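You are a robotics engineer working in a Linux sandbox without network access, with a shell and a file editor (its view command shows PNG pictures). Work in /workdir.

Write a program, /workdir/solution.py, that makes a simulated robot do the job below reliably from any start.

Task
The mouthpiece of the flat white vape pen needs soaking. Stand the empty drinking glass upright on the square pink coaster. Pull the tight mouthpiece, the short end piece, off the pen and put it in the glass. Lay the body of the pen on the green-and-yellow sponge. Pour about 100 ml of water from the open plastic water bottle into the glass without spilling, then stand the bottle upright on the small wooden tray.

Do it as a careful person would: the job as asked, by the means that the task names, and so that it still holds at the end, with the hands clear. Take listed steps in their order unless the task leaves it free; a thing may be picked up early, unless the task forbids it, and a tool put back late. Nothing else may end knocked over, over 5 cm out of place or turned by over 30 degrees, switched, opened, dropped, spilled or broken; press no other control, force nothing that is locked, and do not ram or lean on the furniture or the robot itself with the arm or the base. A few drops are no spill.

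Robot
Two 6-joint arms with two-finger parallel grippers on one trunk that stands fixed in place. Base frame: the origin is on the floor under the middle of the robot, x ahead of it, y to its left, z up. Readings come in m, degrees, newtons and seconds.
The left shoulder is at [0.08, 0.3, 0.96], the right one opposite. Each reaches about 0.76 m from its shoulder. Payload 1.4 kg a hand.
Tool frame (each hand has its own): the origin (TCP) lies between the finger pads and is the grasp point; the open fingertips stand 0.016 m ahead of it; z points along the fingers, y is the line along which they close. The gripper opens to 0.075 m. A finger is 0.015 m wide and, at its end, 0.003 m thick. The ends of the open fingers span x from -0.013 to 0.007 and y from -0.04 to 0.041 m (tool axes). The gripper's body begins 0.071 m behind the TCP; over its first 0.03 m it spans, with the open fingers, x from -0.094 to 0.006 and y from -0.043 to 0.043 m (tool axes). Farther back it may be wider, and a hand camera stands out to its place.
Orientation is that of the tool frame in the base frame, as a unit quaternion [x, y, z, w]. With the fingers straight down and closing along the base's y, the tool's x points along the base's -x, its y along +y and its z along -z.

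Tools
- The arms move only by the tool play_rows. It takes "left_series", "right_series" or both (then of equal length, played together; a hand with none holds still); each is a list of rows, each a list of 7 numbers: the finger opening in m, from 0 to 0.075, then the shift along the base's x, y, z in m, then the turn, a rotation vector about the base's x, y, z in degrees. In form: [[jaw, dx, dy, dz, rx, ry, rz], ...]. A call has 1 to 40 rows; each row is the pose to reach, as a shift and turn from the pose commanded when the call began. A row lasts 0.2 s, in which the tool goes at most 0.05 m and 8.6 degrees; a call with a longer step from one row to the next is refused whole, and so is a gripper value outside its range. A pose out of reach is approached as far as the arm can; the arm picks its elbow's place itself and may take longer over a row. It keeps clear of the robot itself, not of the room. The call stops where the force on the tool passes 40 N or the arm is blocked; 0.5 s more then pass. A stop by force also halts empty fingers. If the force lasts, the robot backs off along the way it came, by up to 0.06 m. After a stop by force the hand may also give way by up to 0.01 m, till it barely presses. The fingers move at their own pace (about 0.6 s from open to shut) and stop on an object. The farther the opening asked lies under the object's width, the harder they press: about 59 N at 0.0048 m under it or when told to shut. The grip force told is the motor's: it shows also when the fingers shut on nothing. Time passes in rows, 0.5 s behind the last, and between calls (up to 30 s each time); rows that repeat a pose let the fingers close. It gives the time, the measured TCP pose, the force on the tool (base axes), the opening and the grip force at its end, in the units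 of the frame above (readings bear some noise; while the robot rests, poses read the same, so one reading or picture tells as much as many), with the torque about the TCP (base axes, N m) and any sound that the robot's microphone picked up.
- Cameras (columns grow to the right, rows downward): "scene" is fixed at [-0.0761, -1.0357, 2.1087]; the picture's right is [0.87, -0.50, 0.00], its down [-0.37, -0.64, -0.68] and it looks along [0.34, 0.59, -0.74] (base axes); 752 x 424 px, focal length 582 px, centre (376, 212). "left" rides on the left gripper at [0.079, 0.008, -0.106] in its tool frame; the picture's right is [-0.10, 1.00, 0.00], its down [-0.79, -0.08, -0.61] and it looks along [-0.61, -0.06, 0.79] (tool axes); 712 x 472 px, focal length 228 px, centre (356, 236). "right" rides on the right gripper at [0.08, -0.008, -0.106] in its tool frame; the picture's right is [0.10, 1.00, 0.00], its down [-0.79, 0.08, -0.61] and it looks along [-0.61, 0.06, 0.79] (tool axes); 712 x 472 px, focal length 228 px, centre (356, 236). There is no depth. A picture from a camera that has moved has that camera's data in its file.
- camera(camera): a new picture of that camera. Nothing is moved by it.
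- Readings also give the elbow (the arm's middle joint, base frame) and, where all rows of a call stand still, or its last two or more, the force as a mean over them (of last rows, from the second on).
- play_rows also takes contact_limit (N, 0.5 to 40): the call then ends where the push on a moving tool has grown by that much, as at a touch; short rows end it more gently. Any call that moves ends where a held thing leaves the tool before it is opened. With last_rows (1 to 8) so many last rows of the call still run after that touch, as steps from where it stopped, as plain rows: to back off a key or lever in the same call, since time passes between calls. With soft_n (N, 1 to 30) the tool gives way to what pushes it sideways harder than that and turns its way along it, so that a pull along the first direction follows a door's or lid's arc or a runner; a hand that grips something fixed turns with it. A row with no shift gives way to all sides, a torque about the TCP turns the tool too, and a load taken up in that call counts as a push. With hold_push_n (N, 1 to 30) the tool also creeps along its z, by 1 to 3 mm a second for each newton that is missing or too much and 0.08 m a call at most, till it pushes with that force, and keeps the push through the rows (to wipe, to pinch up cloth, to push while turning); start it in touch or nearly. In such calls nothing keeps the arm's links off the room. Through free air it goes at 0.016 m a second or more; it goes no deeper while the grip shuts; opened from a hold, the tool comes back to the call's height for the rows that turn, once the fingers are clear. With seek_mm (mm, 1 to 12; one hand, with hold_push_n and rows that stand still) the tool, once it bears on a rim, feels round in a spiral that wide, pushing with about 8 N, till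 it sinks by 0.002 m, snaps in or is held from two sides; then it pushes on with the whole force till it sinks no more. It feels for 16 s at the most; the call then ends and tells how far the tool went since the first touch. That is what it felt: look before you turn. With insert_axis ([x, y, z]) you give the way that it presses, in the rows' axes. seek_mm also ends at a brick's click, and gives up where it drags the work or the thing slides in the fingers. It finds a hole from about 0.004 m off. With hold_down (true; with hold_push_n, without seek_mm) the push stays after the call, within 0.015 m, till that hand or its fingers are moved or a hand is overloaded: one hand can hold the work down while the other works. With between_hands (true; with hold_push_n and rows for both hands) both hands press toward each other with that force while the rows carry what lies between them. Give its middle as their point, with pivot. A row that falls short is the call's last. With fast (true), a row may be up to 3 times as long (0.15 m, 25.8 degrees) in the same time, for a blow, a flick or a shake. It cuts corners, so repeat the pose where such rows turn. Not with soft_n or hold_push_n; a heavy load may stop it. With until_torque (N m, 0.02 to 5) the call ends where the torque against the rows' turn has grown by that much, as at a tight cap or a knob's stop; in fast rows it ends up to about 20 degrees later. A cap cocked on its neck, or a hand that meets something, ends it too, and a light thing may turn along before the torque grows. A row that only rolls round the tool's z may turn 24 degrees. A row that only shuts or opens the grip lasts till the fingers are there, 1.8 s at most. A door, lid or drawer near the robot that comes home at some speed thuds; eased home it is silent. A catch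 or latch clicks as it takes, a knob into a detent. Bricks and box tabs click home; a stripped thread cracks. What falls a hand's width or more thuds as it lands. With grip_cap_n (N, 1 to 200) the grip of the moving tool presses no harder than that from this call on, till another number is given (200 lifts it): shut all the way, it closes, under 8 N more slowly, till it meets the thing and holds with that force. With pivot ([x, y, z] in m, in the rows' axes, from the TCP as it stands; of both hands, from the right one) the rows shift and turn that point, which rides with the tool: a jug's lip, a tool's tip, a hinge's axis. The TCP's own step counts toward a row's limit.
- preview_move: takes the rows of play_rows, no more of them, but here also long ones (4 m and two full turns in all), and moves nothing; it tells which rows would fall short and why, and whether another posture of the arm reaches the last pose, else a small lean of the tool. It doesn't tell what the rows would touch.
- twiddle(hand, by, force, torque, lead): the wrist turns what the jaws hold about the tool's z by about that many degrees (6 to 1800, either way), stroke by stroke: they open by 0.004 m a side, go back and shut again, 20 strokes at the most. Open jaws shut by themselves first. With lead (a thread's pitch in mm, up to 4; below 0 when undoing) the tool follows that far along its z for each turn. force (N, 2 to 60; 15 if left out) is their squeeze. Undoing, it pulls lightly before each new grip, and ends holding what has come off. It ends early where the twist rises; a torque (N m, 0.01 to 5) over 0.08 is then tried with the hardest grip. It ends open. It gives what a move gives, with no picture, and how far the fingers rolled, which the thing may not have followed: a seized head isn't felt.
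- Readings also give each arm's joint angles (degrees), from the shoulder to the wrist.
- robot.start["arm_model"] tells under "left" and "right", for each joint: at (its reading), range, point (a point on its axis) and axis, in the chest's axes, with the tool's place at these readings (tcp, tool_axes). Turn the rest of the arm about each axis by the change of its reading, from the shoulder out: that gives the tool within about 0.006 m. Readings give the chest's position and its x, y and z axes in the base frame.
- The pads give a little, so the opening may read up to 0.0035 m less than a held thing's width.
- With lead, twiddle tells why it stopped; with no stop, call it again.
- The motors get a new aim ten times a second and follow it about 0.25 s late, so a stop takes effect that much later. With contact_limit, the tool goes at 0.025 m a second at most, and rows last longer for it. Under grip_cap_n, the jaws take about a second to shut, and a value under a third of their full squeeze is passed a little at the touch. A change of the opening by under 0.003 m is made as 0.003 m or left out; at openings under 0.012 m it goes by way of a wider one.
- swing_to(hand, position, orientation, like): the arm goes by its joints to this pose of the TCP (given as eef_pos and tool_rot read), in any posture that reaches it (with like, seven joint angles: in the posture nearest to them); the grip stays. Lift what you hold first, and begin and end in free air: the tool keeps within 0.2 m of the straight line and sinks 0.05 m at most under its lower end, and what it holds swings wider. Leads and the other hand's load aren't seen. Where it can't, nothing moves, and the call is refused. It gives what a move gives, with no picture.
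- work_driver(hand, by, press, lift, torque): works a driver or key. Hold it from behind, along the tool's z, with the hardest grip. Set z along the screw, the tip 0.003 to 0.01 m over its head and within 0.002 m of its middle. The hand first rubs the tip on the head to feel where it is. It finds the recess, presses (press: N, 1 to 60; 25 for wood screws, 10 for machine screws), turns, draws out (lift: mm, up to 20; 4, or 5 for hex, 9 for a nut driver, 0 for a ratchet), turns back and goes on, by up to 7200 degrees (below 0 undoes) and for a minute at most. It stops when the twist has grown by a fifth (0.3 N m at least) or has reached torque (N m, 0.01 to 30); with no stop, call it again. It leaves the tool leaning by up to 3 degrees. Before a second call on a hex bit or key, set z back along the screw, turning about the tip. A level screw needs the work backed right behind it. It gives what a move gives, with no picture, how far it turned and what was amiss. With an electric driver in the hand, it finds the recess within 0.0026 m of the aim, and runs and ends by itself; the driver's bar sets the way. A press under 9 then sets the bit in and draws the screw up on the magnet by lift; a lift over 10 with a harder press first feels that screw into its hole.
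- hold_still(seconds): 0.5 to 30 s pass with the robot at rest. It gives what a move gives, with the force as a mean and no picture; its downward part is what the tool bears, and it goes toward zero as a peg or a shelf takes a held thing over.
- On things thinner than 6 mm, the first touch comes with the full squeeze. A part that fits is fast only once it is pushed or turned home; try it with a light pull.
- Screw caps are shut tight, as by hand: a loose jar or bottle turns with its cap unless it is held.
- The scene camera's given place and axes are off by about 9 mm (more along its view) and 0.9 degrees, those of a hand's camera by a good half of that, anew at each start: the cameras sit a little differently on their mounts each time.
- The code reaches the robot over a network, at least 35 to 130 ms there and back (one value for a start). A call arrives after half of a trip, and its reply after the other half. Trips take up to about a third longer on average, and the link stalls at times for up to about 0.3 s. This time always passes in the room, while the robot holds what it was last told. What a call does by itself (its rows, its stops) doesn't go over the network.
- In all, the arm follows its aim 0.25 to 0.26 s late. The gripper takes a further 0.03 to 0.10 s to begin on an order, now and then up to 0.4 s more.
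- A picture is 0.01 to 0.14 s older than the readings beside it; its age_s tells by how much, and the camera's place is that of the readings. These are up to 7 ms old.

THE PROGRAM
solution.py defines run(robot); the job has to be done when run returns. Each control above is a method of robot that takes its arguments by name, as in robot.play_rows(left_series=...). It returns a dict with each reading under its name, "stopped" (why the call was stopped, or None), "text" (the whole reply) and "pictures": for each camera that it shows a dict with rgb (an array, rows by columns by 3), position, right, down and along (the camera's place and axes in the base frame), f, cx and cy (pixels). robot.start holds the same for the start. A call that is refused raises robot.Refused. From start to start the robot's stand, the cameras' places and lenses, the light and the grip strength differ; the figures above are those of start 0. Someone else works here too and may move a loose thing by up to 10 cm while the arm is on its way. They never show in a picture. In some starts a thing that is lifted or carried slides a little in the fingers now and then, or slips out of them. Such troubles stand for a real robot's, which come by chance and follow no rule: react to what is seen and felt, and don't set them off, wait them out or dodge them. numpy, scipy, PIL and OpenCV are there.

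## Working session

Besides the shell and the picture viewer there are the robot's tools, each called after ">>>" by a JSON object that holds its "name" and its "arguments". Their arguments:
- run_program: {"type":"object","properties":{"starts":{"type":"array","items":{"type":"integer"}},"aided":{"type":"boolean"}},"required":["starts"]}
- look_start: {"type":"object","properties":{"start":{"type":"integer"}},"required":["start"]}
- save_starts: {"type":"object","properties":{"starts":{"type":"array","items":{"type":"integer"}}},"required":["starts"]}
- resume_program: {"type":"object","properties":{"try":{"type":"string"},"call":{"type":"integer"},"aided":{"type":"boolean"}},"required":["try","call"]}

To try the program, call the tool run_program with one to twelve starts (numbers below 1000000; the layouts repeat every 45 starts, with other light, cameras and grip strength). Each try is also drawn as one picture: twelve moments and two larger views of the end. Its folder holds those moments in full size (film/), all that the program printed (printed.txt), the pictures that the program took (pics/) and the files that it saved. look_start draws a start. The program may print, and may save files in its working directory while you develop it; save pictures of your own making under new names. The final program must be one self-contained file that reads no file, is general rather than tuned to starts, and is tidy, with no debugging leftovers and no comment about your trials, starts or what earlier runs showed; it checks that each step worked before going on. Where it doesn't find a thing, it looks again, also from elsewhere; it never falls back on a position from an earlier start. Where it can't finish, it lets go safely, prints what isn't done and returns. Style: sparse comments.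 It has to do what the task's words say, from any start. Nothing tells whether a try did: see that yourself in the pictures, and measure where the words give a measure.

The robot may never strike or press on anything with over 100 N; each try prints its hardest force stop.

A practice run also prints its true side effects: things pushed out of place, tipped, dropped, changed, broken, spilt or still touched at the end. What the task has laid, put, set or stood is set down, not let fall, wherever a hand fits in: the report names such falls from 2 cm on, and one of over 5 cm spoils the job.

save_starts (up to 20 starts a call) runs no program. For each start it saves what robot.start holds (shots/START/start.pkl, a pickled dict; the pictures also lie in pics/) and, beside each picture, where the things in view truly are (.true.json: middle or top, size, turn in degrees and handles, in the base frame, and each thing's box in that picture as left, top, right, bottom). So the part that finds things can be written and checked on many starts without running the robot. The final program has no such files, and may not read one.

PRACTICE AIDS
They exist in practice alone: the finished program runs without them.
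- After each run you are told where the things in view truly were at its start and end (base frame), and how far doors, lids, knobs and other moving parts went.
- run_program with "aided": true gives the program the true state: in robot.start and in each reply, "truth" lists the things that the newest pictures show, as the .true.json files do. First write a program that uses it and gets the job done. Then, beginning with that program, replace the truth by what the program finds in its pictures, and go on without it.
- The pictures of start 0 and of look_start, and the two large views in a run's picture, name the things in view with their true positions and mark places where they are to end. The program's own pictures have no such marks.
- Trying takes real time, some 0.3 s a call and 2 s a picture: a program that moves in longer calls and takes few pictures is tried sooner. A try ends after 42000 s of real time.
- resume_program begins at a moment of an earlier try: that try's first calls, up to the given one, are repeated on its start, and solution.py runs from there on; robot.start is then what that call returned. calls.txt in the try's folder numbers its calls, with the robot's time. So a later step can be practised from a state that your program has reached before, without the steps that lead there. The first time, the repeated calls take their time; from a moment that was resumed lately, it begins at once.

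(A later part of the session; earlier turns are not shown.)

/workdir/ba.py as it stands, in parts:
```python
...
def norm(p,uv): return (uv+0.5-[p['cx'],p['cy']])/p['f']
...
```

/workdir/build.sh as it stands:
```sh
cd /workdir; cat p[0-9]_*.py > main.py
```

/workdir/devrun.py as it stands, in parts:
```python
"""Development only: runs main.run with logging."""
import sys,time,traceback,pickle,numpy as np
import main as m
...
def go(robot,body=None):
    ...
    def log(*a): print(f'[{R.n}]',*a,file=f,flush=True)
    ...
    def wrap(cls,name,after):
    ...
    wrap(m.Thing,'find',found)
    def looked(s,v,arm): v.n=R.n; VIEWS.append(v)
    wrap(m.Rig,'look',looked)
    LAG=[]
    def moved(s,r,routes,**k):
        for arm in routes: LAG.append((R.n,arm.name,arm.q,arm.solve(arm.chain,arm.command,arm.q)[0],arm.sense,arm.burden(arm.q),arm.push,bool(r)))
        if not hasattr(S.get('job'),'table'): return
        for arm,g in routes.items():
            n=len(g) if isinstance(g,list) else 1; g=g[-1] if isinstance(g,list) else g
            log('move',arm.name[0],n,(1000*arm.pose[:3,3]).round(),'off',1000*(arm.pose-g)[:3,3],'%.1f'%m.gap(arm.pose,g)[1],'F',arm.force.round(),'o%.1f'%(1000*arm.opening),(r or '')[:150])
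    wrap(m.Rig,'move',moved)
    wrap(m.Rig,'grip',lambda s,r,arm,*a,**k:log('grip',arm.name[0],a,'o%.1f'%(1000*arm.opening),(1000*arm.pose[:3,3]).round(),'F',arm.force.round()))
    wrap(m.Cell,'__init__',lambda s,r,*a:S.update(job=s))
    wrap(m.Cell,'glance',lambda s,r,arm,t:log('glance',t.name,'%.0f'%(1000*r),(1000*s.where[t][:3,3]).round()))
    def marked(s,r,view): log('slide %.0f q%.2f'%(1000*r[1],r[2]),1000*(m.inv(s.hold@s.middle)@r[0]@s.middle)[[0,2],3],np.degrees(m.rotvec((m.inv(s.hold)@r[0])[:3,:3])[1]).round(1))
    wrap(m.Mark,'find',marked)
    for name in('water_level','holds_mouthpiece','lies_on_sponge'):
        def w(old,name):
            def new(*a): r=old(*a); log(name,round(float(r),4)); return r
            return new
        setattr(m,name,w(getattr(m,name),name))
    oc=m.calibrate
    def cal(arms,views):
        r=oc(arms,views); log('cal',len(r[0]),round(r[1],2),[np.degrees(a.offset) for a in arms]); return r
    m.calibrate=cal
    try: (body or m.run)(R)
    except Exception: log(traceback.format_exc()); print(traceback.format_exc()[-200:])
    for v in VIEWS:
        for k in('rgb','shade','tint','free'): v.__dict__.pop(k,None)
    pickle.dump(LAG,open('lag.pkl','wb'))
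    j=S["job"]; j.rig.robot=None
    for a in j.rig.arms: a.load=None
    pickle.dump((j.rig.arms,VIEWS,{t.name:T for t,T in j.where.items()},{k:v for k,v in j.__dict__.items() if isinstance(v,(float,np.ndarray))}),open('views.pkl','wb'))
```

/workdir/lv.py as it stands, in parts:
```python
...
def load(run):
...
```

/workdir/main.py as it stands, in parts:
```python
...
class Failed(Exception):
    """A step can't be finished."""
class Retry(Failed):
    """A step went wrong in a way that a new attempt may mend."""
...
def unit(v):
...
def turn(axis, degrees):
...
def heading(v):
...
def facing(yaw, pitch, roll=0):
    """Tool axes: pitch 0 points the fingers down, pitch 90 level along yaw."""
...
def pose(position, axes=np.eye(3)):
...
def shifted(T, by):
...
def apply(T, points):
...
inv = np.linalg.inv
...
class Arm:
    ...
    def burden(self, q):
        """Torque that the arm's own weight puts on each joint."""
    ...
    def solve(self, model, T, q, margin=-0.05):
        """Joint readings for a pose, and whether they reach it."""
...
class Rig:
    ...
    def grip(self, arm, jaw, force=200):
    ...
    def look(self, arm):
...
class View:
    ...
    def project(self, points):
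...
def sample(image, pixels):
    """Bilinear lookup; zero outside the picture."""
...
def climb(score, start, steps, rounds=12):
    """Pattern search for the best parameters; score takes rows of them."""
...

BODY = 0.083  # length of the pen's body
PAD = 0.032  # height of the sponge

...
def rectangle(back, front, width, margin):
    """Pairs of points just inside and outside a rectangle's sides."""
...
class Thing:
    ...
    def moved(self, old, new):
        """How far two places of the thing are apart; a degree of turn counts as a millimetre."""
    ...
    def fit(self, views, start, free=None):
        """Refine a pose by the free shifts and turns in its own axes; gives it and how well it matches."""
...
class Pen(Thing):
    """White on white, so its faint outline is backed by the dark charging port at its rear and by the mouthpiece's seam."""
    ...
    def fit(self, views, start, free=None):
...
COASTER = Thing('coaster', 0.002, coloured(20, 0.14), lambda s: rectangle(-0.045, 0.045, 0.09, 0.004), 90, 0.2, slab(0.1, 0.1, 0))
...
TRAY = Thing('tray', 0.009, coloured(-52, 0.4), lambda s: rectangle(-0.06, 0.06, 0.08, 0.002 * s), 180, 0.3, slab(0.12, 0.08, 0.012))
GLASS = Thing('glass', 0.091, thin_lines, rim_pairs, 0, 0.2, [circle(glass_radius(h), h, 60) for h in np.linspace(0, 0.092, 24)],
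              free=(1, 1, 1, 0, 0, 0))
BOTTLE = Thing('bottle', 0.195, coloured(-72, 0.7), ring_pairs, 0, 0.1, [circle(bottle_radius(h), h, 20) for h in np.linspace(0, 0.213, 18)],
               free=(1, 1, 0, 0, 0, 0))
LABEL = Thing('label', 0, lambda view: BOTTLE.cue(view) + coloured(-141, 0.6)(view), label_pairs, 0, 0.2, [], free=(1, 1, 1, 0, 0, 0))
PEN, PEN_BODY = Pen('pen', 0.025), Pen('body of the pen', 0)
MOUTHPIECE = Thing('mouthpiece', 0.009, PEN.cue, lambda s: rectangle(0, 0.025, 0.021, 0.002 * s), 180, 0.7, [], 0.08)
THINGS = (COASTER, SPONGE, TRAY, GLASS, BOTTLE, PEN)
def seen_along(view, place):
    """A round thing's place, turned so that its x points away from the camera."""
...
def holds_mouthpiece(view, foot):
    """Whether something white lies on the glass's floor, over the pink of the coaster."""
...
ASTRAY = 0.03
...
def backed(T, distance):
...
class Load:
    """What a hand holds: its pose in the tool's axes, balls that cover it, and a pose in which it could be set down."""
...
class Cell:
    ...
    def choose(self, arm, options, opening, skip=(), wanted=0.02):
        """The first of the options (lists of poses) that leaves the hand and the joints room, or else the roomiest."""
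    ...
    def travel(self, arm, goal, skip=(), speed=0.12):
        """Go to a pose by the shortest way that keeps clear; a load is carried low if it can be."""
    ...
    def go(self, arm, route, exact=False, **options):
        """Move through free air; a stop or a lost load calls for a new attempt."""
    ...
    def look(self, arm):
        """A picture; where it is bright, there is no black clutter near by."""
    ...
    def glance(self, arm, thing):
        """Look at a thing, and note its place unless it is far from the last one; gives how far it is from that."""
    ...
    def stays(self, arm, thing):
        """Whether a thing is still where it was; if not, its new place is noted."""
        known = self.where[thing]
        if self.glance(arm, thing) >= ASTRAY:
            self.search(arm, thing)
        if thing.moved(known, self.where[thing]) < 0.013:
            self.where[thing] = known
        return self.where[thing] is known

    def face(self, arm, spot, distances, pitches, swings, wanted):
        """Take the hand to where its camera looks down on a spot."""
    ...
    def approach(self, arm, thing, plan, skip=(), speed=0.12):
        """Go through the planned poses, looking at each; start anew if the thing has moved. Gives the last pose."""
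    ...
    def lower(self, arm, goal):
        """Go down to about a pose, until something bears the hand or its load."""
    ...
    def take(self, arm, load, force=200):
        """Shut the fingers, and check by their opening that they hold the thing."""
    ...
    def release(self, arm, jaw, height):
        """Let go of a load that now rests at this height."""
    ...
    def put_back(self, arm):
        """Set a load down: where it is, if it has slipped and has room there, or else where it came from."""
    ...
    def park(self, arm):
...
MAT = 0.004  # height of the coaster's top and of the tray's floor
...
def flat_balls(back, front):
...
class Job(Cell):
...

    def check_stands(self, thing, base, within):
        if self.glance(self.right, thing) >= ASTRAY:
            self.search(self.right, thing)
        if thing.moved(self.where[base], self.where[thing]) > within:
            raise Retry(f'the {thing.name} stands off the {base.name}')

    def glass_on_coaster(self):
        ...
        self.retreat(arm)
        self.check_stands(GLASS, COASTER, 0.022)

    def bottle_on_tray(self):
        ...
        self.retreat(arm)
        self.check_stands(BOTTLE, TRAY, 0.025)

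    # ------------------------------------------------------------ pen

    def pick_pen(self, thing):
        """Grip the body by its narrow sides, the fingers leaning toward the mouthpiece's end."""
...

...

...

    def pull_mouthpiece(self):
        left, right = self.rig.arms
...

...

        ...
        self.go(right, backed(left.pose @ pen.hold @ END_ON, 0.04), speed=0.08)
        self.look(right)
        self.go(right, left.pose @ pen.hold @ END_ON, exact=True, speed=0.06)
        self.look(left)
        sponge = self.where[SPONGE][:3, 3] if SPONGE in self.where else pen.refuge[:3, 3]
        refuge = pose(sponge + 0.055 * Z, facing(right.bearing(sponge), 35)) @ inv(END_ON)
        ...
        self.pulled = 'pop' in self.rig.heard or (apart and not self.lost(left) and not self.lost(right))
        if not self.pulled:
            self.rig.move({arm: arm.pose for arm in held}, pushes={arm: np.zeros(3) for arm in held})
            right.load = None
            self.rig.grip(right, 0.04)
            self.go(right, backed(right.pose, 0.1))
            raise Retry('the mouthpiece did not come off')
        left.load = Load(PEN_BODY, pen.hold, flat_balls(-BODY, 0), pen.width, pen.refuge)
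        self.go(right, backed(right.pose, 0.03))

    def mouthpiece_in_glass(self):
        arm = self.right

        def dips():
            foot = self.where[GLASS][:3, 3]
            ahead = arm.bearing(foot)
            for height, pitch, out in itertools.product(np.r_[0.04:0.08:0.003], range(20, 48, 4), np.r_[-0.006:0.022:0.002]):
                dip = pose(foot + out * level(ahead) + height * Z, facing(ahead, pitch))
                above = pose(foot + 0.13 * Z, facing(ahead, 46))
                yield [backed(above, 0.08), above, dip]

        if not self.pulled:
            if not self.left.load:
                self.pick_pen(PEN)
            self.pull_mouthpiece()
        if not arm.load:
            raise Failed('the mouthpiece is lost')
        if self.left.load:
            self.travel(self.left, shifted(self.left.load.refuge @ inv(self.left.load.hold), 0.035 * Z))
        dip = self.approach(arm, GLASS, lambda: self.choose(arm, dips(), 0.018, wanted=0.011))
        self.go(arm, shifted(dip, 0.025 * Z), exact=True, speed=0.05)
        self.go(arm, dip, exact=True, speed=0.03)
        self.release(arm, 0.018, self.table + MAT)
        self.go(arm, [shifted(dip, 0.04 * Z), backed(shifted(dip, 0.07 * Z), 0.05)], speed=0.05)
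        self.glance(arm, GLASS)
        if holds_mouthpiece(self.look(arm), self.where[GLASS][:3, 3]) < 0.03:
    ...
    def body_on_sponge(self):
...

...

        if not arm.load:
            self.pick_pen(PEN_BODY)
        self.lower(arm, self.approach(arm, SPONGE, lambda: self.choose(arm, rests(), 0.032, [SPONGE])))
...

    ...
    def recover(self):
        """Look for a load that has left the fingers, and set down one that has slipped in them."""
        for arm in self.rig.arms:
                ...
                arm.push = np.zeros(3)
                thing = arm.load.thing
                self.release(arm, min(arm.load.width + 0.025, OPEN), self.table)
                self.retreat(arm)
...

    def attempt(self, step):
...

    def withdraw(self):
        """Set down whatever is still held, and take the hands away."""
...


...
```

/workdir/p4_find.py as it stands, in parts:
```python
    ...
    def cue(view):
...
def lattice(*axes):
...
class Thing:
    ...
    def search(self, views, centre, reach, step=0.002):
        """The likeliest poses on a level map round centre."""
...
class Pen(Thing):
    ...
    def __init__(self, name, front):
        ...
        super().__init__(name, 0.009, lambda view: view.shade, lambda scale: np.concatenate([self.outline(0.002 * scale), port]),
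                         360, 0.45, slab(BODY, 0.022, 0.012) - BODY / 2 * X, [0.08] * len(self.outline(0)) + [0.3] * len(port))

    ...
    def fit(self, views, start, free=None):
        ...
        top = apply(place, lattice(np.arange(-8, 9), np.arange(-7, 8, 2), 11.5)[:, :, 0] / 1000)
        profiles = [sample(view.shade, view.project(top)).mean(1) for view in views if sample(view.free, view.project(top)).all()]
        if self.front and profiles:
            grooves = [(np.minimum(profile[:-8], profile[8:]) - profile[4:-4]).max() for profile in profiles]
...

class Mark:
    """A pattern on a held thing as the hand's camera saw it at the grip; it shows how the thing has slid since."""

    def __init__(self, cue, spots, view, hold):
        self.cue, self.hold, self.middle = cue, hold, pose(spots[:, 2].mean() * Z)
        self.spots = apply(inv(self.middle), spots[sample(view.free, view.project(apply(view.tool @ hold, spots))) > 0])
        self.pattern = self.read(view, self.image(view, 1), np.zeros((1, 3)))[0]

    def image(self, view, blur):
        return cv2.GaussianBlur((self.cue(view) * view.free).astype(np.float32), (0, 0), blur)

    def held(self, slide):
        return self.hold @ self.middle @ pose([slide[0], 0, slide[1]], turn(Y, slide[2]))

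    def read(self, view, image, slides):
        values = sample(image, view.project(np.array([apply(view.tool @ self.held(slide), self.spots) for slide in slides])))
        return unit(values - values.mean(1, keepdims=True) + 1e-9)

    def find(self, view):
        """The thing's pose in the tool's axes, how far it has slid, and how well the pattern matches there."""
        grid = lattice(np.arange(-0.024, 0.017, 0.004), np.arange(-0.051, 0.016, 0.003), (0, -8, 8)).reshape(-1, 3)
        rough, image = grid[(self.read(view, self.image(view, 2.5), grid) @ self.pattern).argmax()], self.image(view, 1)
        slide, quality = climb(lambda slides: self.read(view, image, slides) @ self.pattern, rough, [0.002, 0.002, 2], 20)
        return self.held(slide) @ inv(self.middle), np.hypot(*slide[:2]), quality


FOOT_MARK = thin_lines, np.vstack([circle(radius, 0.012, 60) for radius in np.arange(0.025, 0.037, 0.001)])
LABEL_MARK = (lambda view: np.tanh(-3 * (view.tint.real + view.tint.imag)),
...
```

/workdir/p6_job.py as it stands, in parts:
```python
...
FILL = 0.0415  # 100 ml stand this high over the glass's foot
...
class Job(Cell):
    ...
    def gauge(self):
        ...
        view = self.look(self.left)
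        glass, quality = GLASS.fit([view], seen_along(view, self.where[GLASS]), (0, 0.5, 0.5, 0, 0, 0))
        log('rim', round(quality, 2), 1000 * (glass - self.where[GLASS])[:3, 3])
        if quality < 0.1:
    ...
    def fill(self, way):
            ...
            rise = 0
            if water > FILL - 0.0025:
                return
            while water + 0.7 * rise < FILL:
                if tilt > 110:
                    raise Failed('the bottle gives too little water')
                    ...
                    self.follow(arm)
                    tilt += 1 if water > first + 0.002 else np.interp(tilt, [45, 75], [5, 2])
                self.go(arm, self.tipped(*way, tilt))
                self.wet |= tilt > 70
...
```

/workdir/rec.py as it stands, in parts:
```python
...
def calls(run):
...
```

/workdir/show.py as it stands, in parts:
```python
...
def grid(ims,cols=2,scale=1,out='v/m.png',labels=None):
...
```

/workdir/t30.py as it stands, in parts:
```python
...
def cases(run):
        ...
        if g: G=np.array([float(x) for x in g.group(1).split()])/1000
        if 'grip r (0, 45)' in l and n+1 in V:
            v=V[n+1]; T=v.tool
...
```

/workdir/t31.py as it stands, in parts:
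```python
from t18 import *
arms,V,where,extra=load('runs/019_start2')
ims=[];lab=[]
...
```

View /workdir/v/m.png

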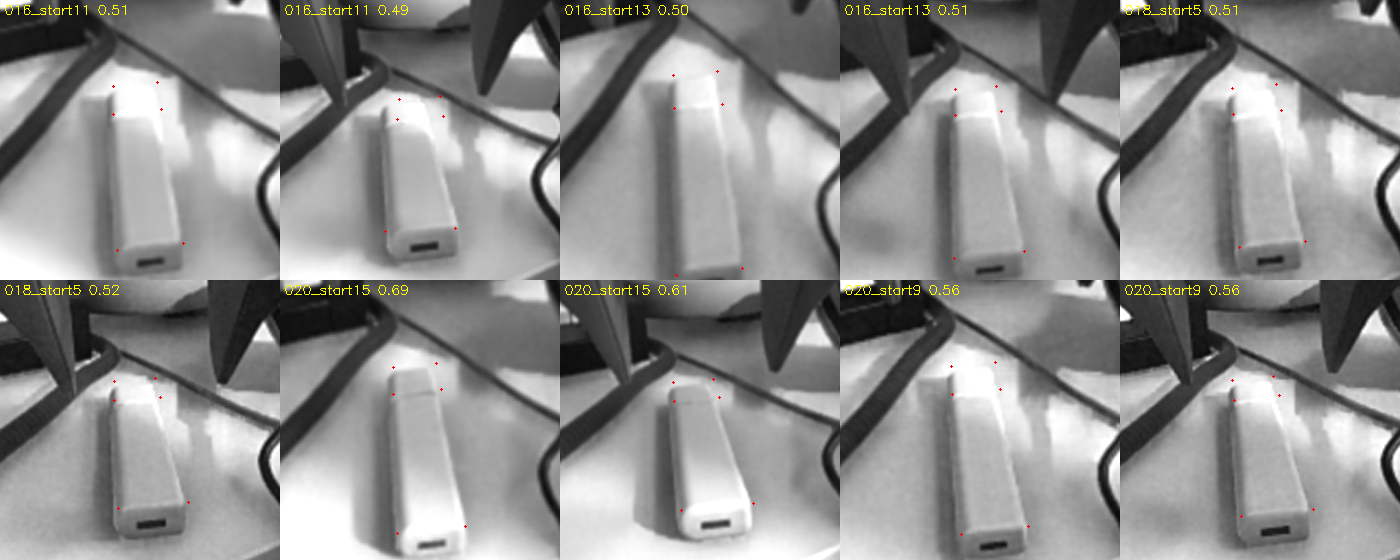

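```bash
cd /workdir && python - <<'E'
def sub(f,a,b):
    s=open(f).read(); assert s.count(a)==1,(f,a,s.count(a)); open(f,'w').write(s.replace(a,b))
sub('p4_find.py','''        profiles = [sample(view.shade, view.project(top)).mean(1) for view in views if sample(view.free, view.project(top)).all()]
''','''        steep = [view for view in views if unit((view.camera - place)[:3, 3])[2] > 0.7]
        profiles = [sample(view.shade, view.project(top)).mean(1) for view in steep if sample(view.free, view.project(top)).all()]
''')
sub('devrun.py',"def looked(s,v,arm): v.n=R.n; VIEWS.append(v)","""def looked(s,v,arm):
        v.n=R.n; w=object.__new__(m.View); w.__dict__.update({k:x for k,x in v.__dict__.items() if k not in('rgb','shade','tint','free')}); VIEWS.append(w); v.twin=w
        if hasattr(S['job'],'clutter') and S['job'].clutter is not None and R.n%10<2: dump()""")
sub('devrun.py',"        r=oc(arms,views); log(","        r=oc(arms,views)\n        for v in views: v.twin.camera,v.twin.tool=v.camera,v.tool\n        log(")
s=open('devrun.py').read(); i=s.index("    for v in VIEWS:\n")
s=s[:i]+"    dump(); log('memory',resource.getrusage(resource.RUSAGE_SELF).ru_maxrss//1024)\n"
s=s.replace("    Q=[]\n","""    Q=[]
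    def dump():
        j=S["job"]; loads=[a.load for a in j.rig.arms]
        for a in j.rig.arms: a.load=None
        pickle.dump((j.rig.arms,VIEWS,{t.name:T for t,T in j.where.items()},{k:v for k,v in j.__dict__.items() if isinstance(v,(float,np.ndarray))}),open('views.pkl','wb'))
        for a,l in zip(j.rig.arms,loads): a.load=l
""").replace("import sys,","import resource,sys,").replace("if not hasattr(S.get('job'),'table'): return","if S['job'].table is None: return")
s=s.replace("        for arm in routes: LAG.append((R.n,arm.name,arm.q,arm.solve(arm.chain,arm.command,arm.q)[0],arm.sense,arm.burden(arm.q),arm.push,bool(r)))\n","")
open('devrun.py','w').write(s)
E
sh build.sh; cat rec.py; python t41.py | tr -d "'" | awk '{print $1,$2,$3,$4; }' | sort -k3 | head -3;  grep -n "rim\|tilt\|RECOVER\|glance glass" runs/020_start10/log.txt | sed -n 6,60p | cut -c1-60 | tr '\n' ';'
```

```text
import pickle
class Rec:
    """Development only: logs every call and reply."""
    def __init__(s,robot):
        s._r=robot; s.start=robot.start; s.Refused=robot.Refused; s.f=open('calls.pkl','wb'); s.n=0; s._put('start',{},robot.start)
    def _put(s,n,kw,r):
        r=dict(r); r['pictures']={c:{k:v for k,v in p.items() if k!='rgb'} for c,p in r.get('pictures',{}).items()}
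        pickle.dump((s.n,n,kw,r),s.f); s.f.flush()
    def __getattr__(s,n):
        def f(**kw):
            s.n+=1; r=getattr(s._r,n)(**kw); s._put(n,kw,r); return r
        return f
def calls(run):
    out=[]
    with open(run+'/calls.pkl','rb') as f:
        while True:
            try: out.append(pickle.load(f))
            except EOFError: return out
020_start17 0 0.53 0.32
016_start12 0 0.56 0.41
016_start13 0 0.57 0.32
113:[103] glance glass 3 [616. -52. 756.];143:[129] RECOVER the bottle has slipped in the fingers;165:[149] glance glass 2 [615. -53. 754.];182:[166] rim 0.38 [-0.8 -1.1 -2.2];186:[169] rim 0.04 [-0.5 -0.7  1.4];194:[176] RECOVER the glass is not under the bottle;197:[178] glance glass 2 [614. -51. 754.];208:[189] rim 0.07 [1.6 2.3 1.3];216:[196] RECOVER the glass is not under the bottle;219:[198] glance glass 2 [614. -53. 753.];230:[209] rim 0.08 [-0.2 -0.3  0.3];238:[216] RECOVER the glass is not under the bottle;241:[218] glance glass 1 [615. -52. 754.];252:[229] rim 0.35 [ 0.3  0.4 -2.1];256:[232] rim 0.35 [ 0.2  0.3 -2.1];258:[232] tilt 45.0;261:[235] rim 0.34 [ 0.3  0.4 -2.1];263:[235] tilt 50.0;266:[238] rim 0.34 [ 0.3  0.4 -2. ];268:[238] tilt 54.5;271:[241] rim 0.32 [ 0.3  0.5 -2.2];273:[241] tilt 58.6;276:[244] rim 0.34 [ 0.3  0.4 -1.8];278:[244] tilt 62.2;281:[247] rim 0.35 [ 0.4  0.5 -1.8];283:[247] tilt 65.5;286:[250] rim 0.36 [ 0.5  0.6 -1.9];288:[250] tilt 68.4;291:[253] rim 0.33 [ 0.3  0.5 -1.7];293:[253] tilt 71.1;
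```

```bash
cd /workdir && sed -i 's/360, 0.45, slab(BODY/360, 0.4, slab(BODY/' p4_find.py && sh build.sh; ls runs/020_start10/pics | grep left | grep png | tail -16 | tr '\n' ' '; sed -n 176,186p runs/020_start10/log.txt | cut -c1-130; python - <<'E'
import glob,cv2,re
from show import grid
L=sorted(glob.glob('runs/020_start10/pics/*left.png'),key=lambda f:int(f.split('/')[-1].split('_')[0]))
sel=[L[i] for i in(-18,-17,-16,-14,-12,-10)]
grid([cv2.imread(f)[::-1,::-1,::-1][100:400,180:530] for f in sel],cols=3,scale=1.3,labels=[f[-14:] for f in sel])
E
```

```text
194_left.png 198_left.png 207_left.png 219_left.png 228_left.png 240_left.png 249_left.png 261_left.png 264_left.png 267_left.png 270_left.png 273_left.png 276_left.png 280_left.png 283_left.png 286_left.png [160] move r 1 [ 651. -143.  861.] off [-0.9  1.3 -1.7] 0.4 F [-0.  0. -5.] o54.0 
[161] slide 1 q0.93 [0.1 0.6] -6.4
[162] move r 1 [ 650. -144.  863.] off [-2.   0.7 -4.5] 0.7 F [ 7.  1. -6.] o54.0 
[163] slide 0 q0.87 [0.2 0.4] -5.8
[164] move r 1 [ 652. -145.  860.] off [-1.2  1.8 -1.6] 0.4 F [10.  2. -4.] o54.0 
[165] slide 0 q0.91 [-0.4 -0.2] -5.3
[166] rim 0.38 [-0.8 -1.1 -2.2]
[166] water_level 0.004
[167] slide 0 q0.91 [-0.4 -0. ] -5.6
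[168] move r 1 [ 652. -146.  858.] off [-1.8  1.  -0.9] 0.5 F [ 0. -1. -3.] o54.4 
[169] rim 0.04 [-0.5 -0.7  1.4]
```

View /workdir/v/m.png

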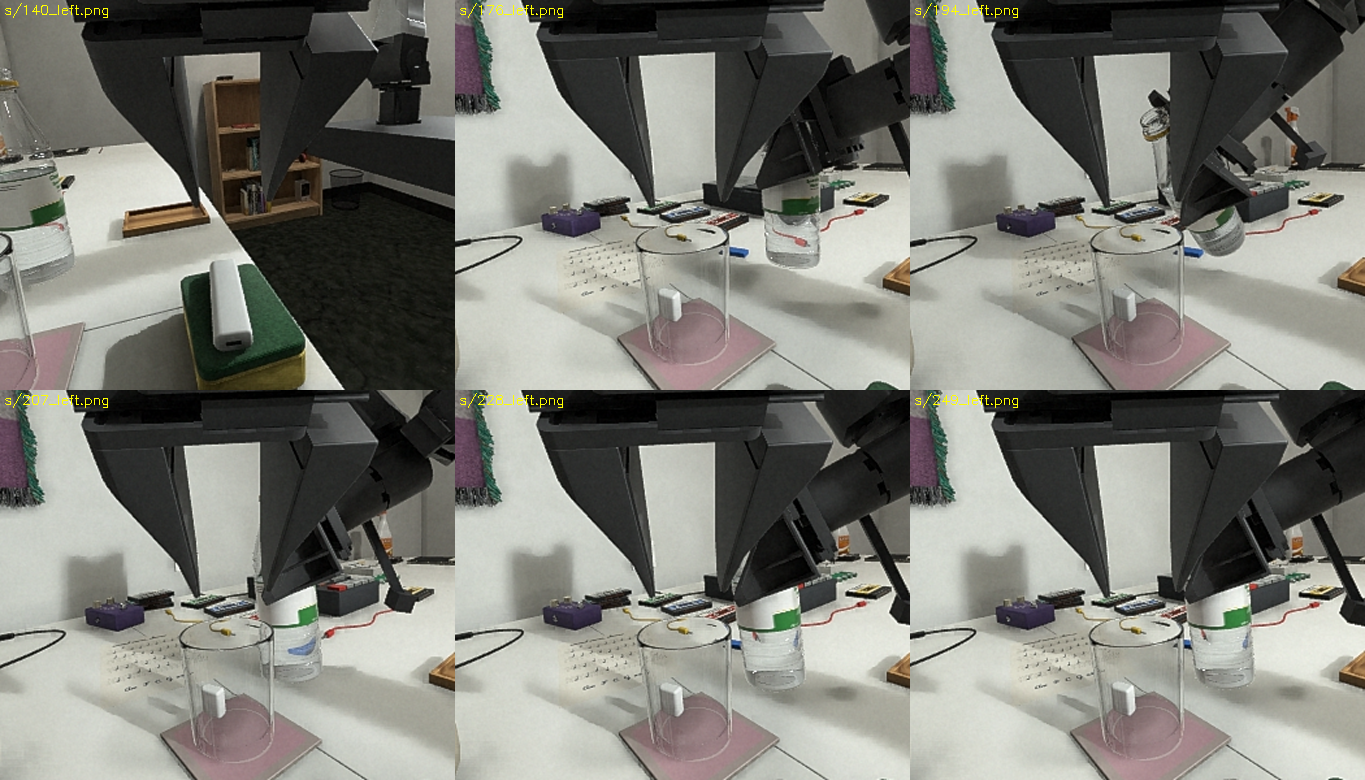

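```bash
cd /workdir && cat hold.py; python - <<'E'
from rec import calls
C=calls('runs/020_start10')
for n,name,kw,r in C[148:151]:
    print(n,name,[t for t in r.get('truth',[]) if 'bottle' in t['name'] or 'glass' in t['name']])
E
grep -h "slide" runs/020_start10/log.txt | sed -n 8,24p | tr '\n' ';'
```

```text
import sys,pickle,numpy as np, main as m
from rec import calls
np.set_printoptions(precision=0,suppress=True,linewidth=200)
def track(run):
    c=calls(run); arms=pickle.load(open(run+'/views.pkl','rb'))[0]; last={}
    for n,name,kw,r in c:
        if 'left_eef_pos' not in r: continue
        for a in arms:
            a.read(r)
            if r[a.name+'_grasp_force']<5: last.pop(a.name,None); continue
            for t in r.get('truth',[]):
                if t['name'] in('drinking glass','vape pen','vape mouthpiece','water bottle'):
                    p=1000*m.apply(m.inv(a.pose),t['centre'])
                    if abs(p[1])<45 and np.linalg.norm(p)<85 and not(t['name']=='vape mouthpiece' and a.name=='left') and not(t['name']=='vape pen' and a.name=='right'):
                        k=last.get(a.name)
                        if k is None or np.linalg.norm(p-k)>3: print(n,a.name[0],t['name'][-6:],p,'tilt',t.get('tilt'),'o%.1f'%(1000*a.opening),end=' | '); last[a.name]=p
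        if r.get('stopped'): print(n,r['stopped'][:70],end=' | ')
    print()
for run in sys.argv[1:]: print(run,end=' '); track(run)
148 camera [{'name': 'drinking glass', 'centre': [0.616, -0.05, 0.8], 'size': [0.08, 0.078, 0.092], 'yaw': -84.0, 'tilt': 0, 'foot_top_z': [0.754, 0.846]}, {'name': 'water bottle', 'centre': [0.621, -0.212, 0.88], 'size': [0.064, 0.064, 0.213], 'yaw': -94.0, 'tilt': 1, 'foot_top_z': [0.773, 0.987]}]
149 camera [{'name': 'drinking glass', 'centre': [0.616, -0.05, 0.8], 'size': [0.08, 0.078, 0.092], 'yaw': -84.0, 'tilt': 0, 'foot_top_z': [0.754, 0.846]}, {'name': 'water bottle', 'centre': [0.621, -0.212, 0.88], 'size': [0.064, 0.064, 0.213], 'yaw': -94.0, 'tilt': 1, 'foot_top_z': [0.773, 0.987]}]
150 play_rows [{'name': 'drinking glass', 'centre': [0.616, -0.05, 0.8], 'size': [0.08, 0.078, 0.092], 'yaw': -84.0, 'tilt': 0, 'foot_top_z': [0.754, 0.846]}, {'name': 'water bottle', 'centre': [0.625, -0.196, 0.877], 'size': [0.064, 0.064, 0.213], 'yaw': -83.0, 'tilt': 1, 'foot_top_z': [0.77, 0.984]}]
[129] slide 30 q0.90 [ -2.8 -29.5] -0.2;[148] slide 0 q0.99 [0. 0.] -0.0;[151] slide 0 q0.97 [0.2 0.2] -0.2;[153] slide 0 q0.97 [0.2 0.2] -0.2;[155] slide 0 q0.97 [0.2 0.3] -0.4;[157] slide 0 q0.92 [-0.1  0.3] -5.9;[159] slide 1 q0.92 [0.3 0.9] -6.9;[161] slide 1 q0.93 [0.1 0.6] -6.4;[163] slide 0 q0.87 [0.2 0.4] -5.8;[165] slide 0 q0.91 [-0.4 -0.2] -5.3;[167] slide 0 q0.91 [-0.4 -0. ] -5.6;[172] slide 9 q0.81 [ 8.9 -3.1] 2.7;[174] slide 1 q0.92 [0.  0.6] -6.5;[176] slide 0 q0.93 [-0.1  0.3] -6.0;[180] slide 1 q0.93 [0.  0.6] -6.5;[182] slide 0 q0.93 [0.1 0.3] -5.9;[184] slide 0 q0.93 [-0.   0.5] -6.5;
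```

```bash
cd /workdir && cat > t43.py <<'E'
import sys,re,numpy as np, main as m
from rec import calls
from scipy.spatial.transform import Rotation
np.set_printoptions(precision=0,suppress=True,linewidth=200)
for run in sys.argv[1:]:
    C={n:r for n,name,kw,r in calls(run)}; L=open(run+'/log.txt').read(); out=[]; last=None
    n0=[int(x) for x in re.findall(r'\[(\d+)\] grip r \(0, 26\)',L)]
    for n,sl,q,xz,rot in re.findall(r'\[(\d+)\] slide (\d+) q(\S+) \[(.*)\] (\S+)',L):
        n=int(n); g=[k for k in n0 if k<n]
        if not g: continue
        def rel(k):
            r=C[k]; t=[t for t in r['truth'] if t['name']=='water bottle'][0]
            T=m.pose(r['right_eef_pos'],Rotation.from_quat(r['right_tool_rot']).as_matrix()); return 1000*m.apply(m.inv(T),t['centre']),t['tilt'],T
        try: (p,tilt,T),(p0,t0,T0)=rel(n),rel(g[-1]+1)
        except Exception: continue
        tooltilt=np.degrees(np.arccos((T[:3,:3]@T0[:3,:3].T)[2,2]))
        key=(round(float(rot)/2),round(float(sl)/3))
        if key!=last: out.append(f'{n}: est {sl} {rot} q{q} true {p-p0} tilt {tilt}/{tooltilt:.0f}')
        last=key
    print(run,' | '.join(out[:9]))
E
python t43.py runs/020_start10 runs/020_start17 runs/020_start16 runs/020_start18
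```

```text
runs/020_start10 
runs/020_start17 
runs/020_start16 
runs/020_start18 
```

```bash
cd /workdir && sed -i "s/except Exception: continue/except IndexError: continue/; s/r=C\[k\]; t=/r=C[k]; r={**C[k-1],**r}; t=/" t43.py; python t43.py runs/020_start10 runs/020_start17 runs/020_start16 runs/020_start18
```

```text
Traceback (most recent call last):
  File "/workdir/t43.py", line 14, in <module>
    try: (p,tilt,T),(p0,t0,T0)=rel(n),rel(g[-1]+1)
                               ~~~^^^
  File "/workdir/t43.py", line 13, in rel
    T=m.pose(r['right_eef_pos'],Rotation.from_quat(r['right_tool_rot']).as_matrix()); return 1000*m.apply(m.inv(T),t['centre']),t['tilt'],T
             ~^^^^^^^^^^^^^^^^^
KeyError: 'right_eef_pos'
```

```bash
cd /workdir && sed -i "s/r={\*\*C\[k-1\],\*\*r}/r={**C[k-3],**C[k-2],**C[k-1],**r}/" t43.py; python t43.py runs/020_start10 runs/020_start17 runs/020_start16 runs/020_start18
```

```text
runs/020_start10 129: est 30 -0.2 q0.90 true [31.  3.  8.] tilt 0/1 | 148: est 0 -0.0 q0.99 true [3. 1. 0.] tilt 1/0 | 157: est 0 -5.9 q0.92 true [ 5.  4. -1.] tilt 2/0 | 172: est 9 2.7 q0.81 true [ 5.  5. -1.] tilt 32/33 | 174: est 1 -6.5 q0.92 true [ 5.  4. -1.] tilt 13/13 | 186: est 2 -3.0 q0.90 true [ 7.  2. -1.] tilt 32/33 | 188: est 0 -6.4 q0.94 true [ 7.  3. -2.] tilt 40/41 | 192: est 1 -3.7 q0.90 true [ 6.  5. -1.] tilt 33/34 | 194: est 0 -6.1 q0.93 true [ 6.  4. -1.] tilt 16/17
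runs/020_start17 131: est 0 -0.2 q0.99 true [ 3. -1.  0.] tilt 1/0 | 142: est 1 -1.3 q0.93 true [3. 1. 0.] tilt 15/15 | 144: est 8 7.7 q0.82 true [3. 1. 1.] tilt 31/30 | 151: est 7 9.2 q0.85 true [3. 1. 1.] tilt 40/40 | 154: est 0 0.2 q0.86 true [1. 1. 0.] tilt 45/45 | 187: est 0 -1.1 q0.95 true [2. 2. 1.] tilt 82/81 | 221: est 6 10.2 q0.81 true [0. 3. 1.] tilt 31/30 | 223: est 1 -1.5 q0.93 true [-0.  3.  3.] tilt 13/12 | 227: est 0 -0.9 q0.95 true [2. 3. 2.] tilt 1/1
runs/020_start16 127: est 0 0.0 q0.99 true [ 4.  0. -0.] tilt 2/1 | 136: est 1 1.1 q0.90 true [2. 1. 1.] tilt 30/30 | 138: est 0 0.3 q0.94 true [0. 1. 1.] tilt 40/40 | 146: est 1 1.1 q0.95 true [-1.  2.  1.] tilt 50/50 | 149: est 1 0.5 q0.96 true [-1.  1.  0.] tilt 54/54 | 164: est 0 -1.1 q0.97 true [-2.  1.  1.] tilt 71/72 | 173: est 0 -1.0 q0.97 true [-3.  1.  1.] tilt 78/79 | 212: est 0 -2.4 q0.95 true [1. 2. 0.] tilt 2/1
runs/020_start18 135: est 0 0.0 q0.99 true [ 2.  1. -0.] tilt 0/0 | 157: est 0 -1.1 q0.95 true [10. -5.  4.] tilt 55/53 | 169: est 0 -0.9 q0.97 true [14. -6.  5.] tilt 69/68 | 201: est 2 0.1 q0.94 true [18. -5.  4.] tilt 86/85 | 223: est 1 0.4 q0.91 true [ 4. -0.  4.] tilt 30/28 | 225: est 0 -1.1 q0.97 true [2. 3. 4.] tilt 15/12 | 227: est 0 -0.2 q0.97 true [2. 7. 4.] tilt 1/2
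```

```bash
cd /workdir && python - <<'E'
s=open('p4_find.py').read()
i=s.index('class Mark:'); j=s.index('FOOT_MARK =')
s=s[:i]+'''class Mark:
    """A pattern on a held thing as the hand's camera saw it at the grip; it shows how the thing has slid since."""

    def __init__(self, cue, spots, view, hold):
        self.cue, self.hold, self.slide = cue, hold, np.zeros(3)
        self.spots = spots[sample(view.free, view.project(apply(view.tool @ hold, spots))) > 0]
        self.pattern = self.read(view, self.image(view, 1), self.slide[None])[0]

    def image(self, view, blur):
        return cv2.GaussianBlur((self.cue(view) * view.free).astype(np.float32), (0, 0), blur)

    def read(self, view, image, slides):
        values = sample(image, view.project(apply(view.tool @ self.hold, self.spots + slides[:, None])))
        return unit(values - values.mean(1, keepdims=True) + 1e-9)

    def find(self, view):
        """The thing's pose in the tool's axes, how far it has slid, and how well the pattern matches there."""
        grid = lattice(np.arange(-0.024, 0.017, 0.004), 0, np.arange(-0.051, 0.016, 0.003)).reshape(-1, 3)
        rough, image = grid[(self.read(view, self.image(view, 2.5), grid) @ self.pattern).argmax()], self.image(view, 1)
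        near, far = (climb(lambda slides: self.read(view, image, slides) @ self.pattern, start, [step, 0, step])
                     for start, step in ((self.slide, 0.0005), (rough, 0.002)))
        self.slide, quality = far if far[1] > near[1] + 0.08 else near
        return self.hold @ pose(self.slide), np.linalg.norm(self.slide), quality


'''+s[j:]
open('p4_find.py','w').write(s)
s=open('devrun.py').read()
i=s.index("    def marked("); j=s.index("    wrap(m.Mark")
s=s[:i]+"    def marked(s,r,view): log('slide %.0f q%.2f'%(1000*r[1],r[2]),1000*s.slide[[0,2]],0)\n"+s[j:]
open('devrun.py','w').write(s)
E
sh build.sh; cat > t44.py <<'E'
from lv import *
import re
def cases(run):
    L=open(run+'/log.txt').read().splitlines(); out=[]; G={}; cur=None
    arms,V,where,extra=load(run)
    for l in L:
        n=int(re.match(r'\[(\d+)\]',l).group(1)) if l.startswith('[') else 0
        g=re.search(r'glance (glass|bottle) \S+ \[(.*)\]',l)
        if g: G[g.group(1)]=np.array([float(x) for x in g.group(2).split()])/1000
        k='glass' if 'grip r (0, 45)' in l else 'bottle' if 'grip r (0, 26)' in l else None
        if k and n+1 in V:
            v=V[n+1]; T=v.tool; h=m.inv(T)@m.pose(G[k],m.turn(m.Z,m.heading(np.cross(T[:3,1],m.Z))))
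            if k=='bottle': h[1,3]=0
            cur=(k,v,h,[]); out.append(cur)
        elif 'grip r' in l: cur=None
        elif cur and ' slide ' in l: cur[3].append(V[n])
    return out
for run in ['runs/020_start17','runs/020_start16','runs/020_start18','runs/019_start2','runs/019_start6']:
    for k,v,hold,fol in cases(run):
        mk=m.Mark(*(m.FOOT_MARK if k=='glass' else m.LABEL_MARK),v,hold); R=[mk.find(w)[1:] for w in fol]
        print(run[5:],k,'slide',''.join('%d'%round(1000*s) for s,q in R),'minq %.2f'%min(q for s,q in R))
E
python t44.py
```

```text
020_start17 glass slide 1111110 minq 0.94
020_start17 bottle slide 000000011001100000000000111000000011 minq 0.82
020_start16 glass slide 1113333 minq 0.88
020_start16 bottle slide 000000000000000000000000022222121 minq 0.89
020_start18 glass slide 0000000 minq 0.95
020_start18 bottle slide 0000011101110111111111110000000000 minq 0.90
019_start2 glass slide 1112221 minq 0.92
019_start2 bottle slide 000000000000000111111111110000000 minq 0.91
019_start6 glass slide 0000 minq 0.94
019_start6 glass slide 0 minq 0.86
019_start6 glass slide 11111 minq 0.91
019_start6 bottle slide 00011001100011111111111111100000000 minq 0.90
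```

```bash
cd /workdir && python - <<'E'
def sub(f,a,b):
    s=open(f).read(); assert s.count(a)==1,(f,a,s.count(a)); open(f,'w').write(s.replace(a,b))
sub('p6_job.py','''        glass, quality = GLASS.fit([view], seen_along(view, self.where[GLASS]), (0, 0.5, 0.5, 0, 0, 0))
''','''        starts = (shifted(seen_along(view, self.where[GLASS]), up * Z) for up in (0, -0.003, 0.003))
        glass, quality = max((GLASS.fit([view], start, (0, 0.5, 0.5, 0, 0, 0)) for start in starts), key=lambda fit: fit[1])
''')
sub('p6_job.py','''            if water > FILL - 0.0025:
                return
            while water + 0.7 * rise < FILL:
''','''            if water > FILL - 0.003:
                return
            while water + 0.5 * rise < FILL - 0.002:
''')
sub('p6_job.py','''                    tilt += 1 if water > first + 0.002 else np.interp(tilt, [45, 75], [5, 2])
''','''                    flowing = water > first + 0.002
                    tilt += np.interp(FILL - water, [0.006, 0.014], [0.5, 1]) if flowing else np.interp(tilt, [45, 75], [5, 2])
''')
E
sh build.sh; grep -n "tilt\|water_level" runs/020_start16/log.txt | tail -32 | awk '{printf "%s %s; ",$2,$3} END{print ""}'; grep -n " camera\|play_rows" runs/020_start16/calls.txt | sed -n 186,200p | tr '\n' ';'
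```

```text
tilt 71.1; water_level 0.004; tilt 73.5; water_level 0.004; tilt 75.6; water_level 0.004; tilt 77.6; water_level 0.004; tilt 79.6; water_level 0.004; tilt 81.6; water_level 0.0205; tilt 83.6; water_level 0.0235; tilt 83.6; water_level 0.027; tilt 83.6; water_level 0.0275; tilt 83.6; water_level 0.0325; tilt 84.6; water_level 0.0355; tilt 84.6; water_level 0.039; tilt 84.6; water_level 0.0385; tilt 84.6; water_level 0.04; tilt 85.6; water_level 0.0435; tilt 86.6; water_level 0.048; 
186:186 220.7 s play_rows;187:187 220.8 s camera;188:188 221.0 s camera;189:189 222.4 s play_rows;190:190 222.5 s camera;191:191 223.6 s play_rows;192:192 223.8 s camera;193:193 224.8 s play_rows;194:194 225.0 s camera;195:195 226.1 s play_rows;196:196 226.2 s camera;197:197 226.4 s camera;198:198 227.6 s play_rows;199:199 227.7 s camera;200:200 227.9 s camera;
```

```bash
cd /workdir && python - <<'E'
def sub(f,a,b):
    s=open(f).read(); assert s.count(a)==1,(f,a,s.count(a)); open(f,'w').write(s.replace(a,b))
f='p6_job.py'; s=open(f).read()
i=s.index('    def pick_pen('); j=s.index('    def pull_mouthpiece')
s=s[:i]+'''    def pick_flat(self, arm, thing, balls, backs=(0.04, 0.032, 0.05), spins=(0,)):
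        """Grip the pen or a part of it by its narrow sides, the fingers leaning toward the mouthpiece's end."""
        def grasps():
            for pitch, back, spin in itertools.product((38, 30, 20, 8), backs, spins):
                grasp = self.where[thing] @ pose([-back, 0, 0.017], facing(spin, pitch))
                yield [backed(grasp, 0.13), backed(grasp, 0.06), grasp]

        self.rig.grip(arm, 0.04)
        self.lower(arm, self.approach(arm, thing, lambda: self.choose(arm, grasps(), 0.04, [thing])))
        seen = inv(arm.pose) @ self.where[thing]
        hold = pose(seen[:3, 3] * [1, 0, 1], turn(Y, np.degrees(np.arctan2(seen[0, 2], seen[2, 2]))))
        self.take(arm, Load(thing, hold, balls, 0.022, arm.pose @ hold))
        self.go(arm, shifted(arm.pose, 0.035 * Z), speed=0.06)

'''+s[j:]
open(f,'w').write(s)
sub(f,'''        self.look(right)
''','')
sub(f,'''        self.look(left)
        sponge =''','''        sponge =''')
sub(f,'''        if not self.pulled:
            if not self.left.load:
                self.pick_pen(PEN)
            self.pull_mouthpiece()
        if not arm.load:
            raise Failed('the mouthpiece is lost')
        if self.left.load:
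            self.travel(self.left, shifted(self.left.load.refuge @ inv(self.left.load.hold), 0.035 * Z))
        dip = self.approach(arm, GLASS, lambda: self.choose(arm, dips(), 0.018, wanted=0.011))
        self.go(arm, shifted(dip, 0.025 * Z), exact=True, speed=0.05)
        self.go(arm, dip, exact=True, speed=0.03)
        self.release(arm, 0.018, self.table + MAT)
        self.go(arm, [shifted(dip, 0.04 * Z), backed(shifted(dip, 0.07 * Z), 0.05)], speed=0.05)
        self.glance(arm, GLASS)
        if holds_mouthpiece(self.look(arm), self.where[GLASS][:3, 3]) < 0.03:
            raise Retry('the mouthpiece is not seen in the glass')
        self.park(arm)
''','''        if not self.pulled:
            if self.left.load:
                self.put_back(self.left)
            self.pick_flat(self.left, PEN, flat_balls(-BODY, CAP))
            self.pull_mouthpiece()
        if self.left.load:
            self.travel(self.left, shifted(self.left.load.refuge @ inv(self.left.load.hold), 0.035 * Z))
        if not arm.load:
            if self.soaks(-25, 25):
                return self.park(arm)
            self.search(arm, MOUTHPIECE)
            self.pick_flat(arm, MOUTHPIECE, flat_balls(-CAP / 2, CAP / 2), [0], (0, 180, 90, 270))
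        jaw = arm.opening + 0.007
        dip = self.approach(arm, GLASS, lambda: self.choose(arm, dips(), jaw, wanted=0.011))
        self.go(arm, shifted(dip, 0.025 * Z), exact=True, speed=0.05)
        self.go(arm, dip, exact=True, speed=0.03)
        self.release(arm, jaw, self.table)
        self.go(arm, [shifted(dip, 0.04 * Z), backed(shifted(dip, 0.07 * Z), 0.05)], speed=0.05)
        if not self.stands_on(GLASS, COASTER):
            self.attempt(self.glass_on_coaster)
        if not self.soaks(None):
            raise Retry('the mouthpiece is not seen in the glass')
        return self.park(arm)

    def soaks(self, *swings):
        """Whether the right camera sees the mouthpiece in the glass, from where it is (None) or from the given sides."""
        for swing in swings:
            if swing is not None:
                self.face(self.right, self.where[GLASS][:3, 3] + 0.05 * Z, (0.12, 0.16, 0.2), (30, 40, 20), (swing, swing / 2), 0.04)
                self.glance(self.right, GLASS)
            if holds_mouthpiece(self.look(self.right), self.where[GLASS][:3, 3]) > 0.03:
                return True
        return False
''')
sub(f,"self.pick_pen(PEN_BODY)","self.pick_flat(arm, PEN_BODY, flat_balls(-BODY, 0))")
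sub(f,'''    def check_stands(self, thing, base, within):
        if self.glance(self.right, thing) >= ASTRAY:
            self.search(self.right, thing)
        if thing.moved(self.where[base], self.where[thing]) > within:
            raise Retry(f'the {thing.name} stands off the {base.name}')
''','''    def stands_on(self, thing, base):
        if self.glance(self.right, thing) >= ASTRAY:
            self.search(self.right, thing)
        return thing.moved(self.where[base], self.where[thing]) < 0.022
''')
sub(f,"        self.check_stands(GLASS, COASTER, 0.022)\n","        if not self.stands_on(GLASS, COASTER):\n            raise Retry('the glass stands off the coaster')\n")
sub(f,"        self.check_stands(BOTTLE, TRAY, 0.025)\n","        if not self.stands_on(BOTTLE, TRAY):\n            raise Retry('the bottle stands off the tray')\n")
sub(f,'''        """Look for a load that has left the fingers, and set down one that has slipped in them."""''','''        """Back away from a load that has left the fingers, and set down one that has slipped in them."""''')
sub(f,'''                thing = arm.load.thing
''','')
sub(f,'''                self.search(arm, thing)
            elif''','''            elif''')
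i=open(f).read(); k=i.index('    def withdraw')
open(f,'w').write(i[:k]+'''    def withdraw(self, arm):
        """Set down whatever the hand still holds, and take it away."""
        if arm.load:
            self.put_back(arm)
        if self.where:
            self.park(arm)


def run(robot):
    job = Job(robot)
    steps = [('looking over the table', job.survey),
             ('standing the glass on the coaster', job.glass_on_coaster),
             ('putting the mouthpiece in the glass', job.mouthpiece_in_glass),
             ("laying the pen's body on the sponge", job.body_on_sponge),
             ('pouring the water', job.water_in_glass),
             ('standing the bottle on the tray', job.bottle_on_tray)]
    try:
        while steps:
            job.attempt(steps[0][1])
            steps.pop(0)
    except Exception as trouble:
        log(__import__('traceback').format_exc())
        print(f'Not done: {", ".join(name for name, _ in steps)} ({trouble})')
    for arm in (job.right, job.left):
        try:
            job.attempt(lambda: job.withdraw(arm))
        except Exception as trouble:
            print(f'Not done: taking the {arm.name} hand clear ({trouble})')
''')
sub('p4_find.py',"BODY = 0.083  # length of the pen's body\n","BODY, CAP = 0.083, 0.025  # lengths of the pen's body and of its mouthpiece\n")
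sub('p4_find.py',"Pen('pen', 0.025)","Pen('pen', CAP)")
sub('p4_find.py',"lambda s: rectangle(0, 0.025, 0.021, 0.002 * s), 180, 0.7, [], 0.08)","lambda s: rectangle(-CAP / 2, CAP / 2, 0.021, 0.002 * s), 180, 0.7, [], 0.08)")
E
sh build.sh; python -c "import main"; cat sol_dev.py; python - <<'E'
import main as m, numpy as np
T=m.pose([0,0,0],m.facing(0,38)); seen=m.inv(T)
print(np.degrees(np.arctan2(-seen[2,0],seen[0,0])),np.degrees(np.arctan2(seen[0,2],seen[2,2])))
E
```

```text
import sys; sys.path.insert(0,'/workdir')
import devrun
def run(robot): devrun.go(robot)
-142.0 -142.0
```

```bash
cd /workdir && cat > solution.py <<'E'
import sys; sys.path.insert(0,'/workdir')
import devrun, main as m, numpy as np
old=m.Job.pull_mouthpiece
def hack(self):
    old(self)
    self.travel(self.left, m.shifted(self.left.load.refuge @ m.inv(self.left.load.hold), 0.035 * m.Z))
    p=self.where[m.SPONGE][:3,3]+[0.04,-0.14,0.07]
    self.travel(self.right,m.pose(p,m.facing(10,45,50)))
    self.rig.grip(self.right,0.04); self.rig.grip(self.right,0)
    self.go(self.right,m.backed(self.right.pose,0.02))
m.Job.pull_mouthpiece=hack
m.Job.water_in_glass=m.Job.bottle_on_tray=lambda self:None
def run(robot): devrun.go(robot)
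E
```

```text
(no output)
```

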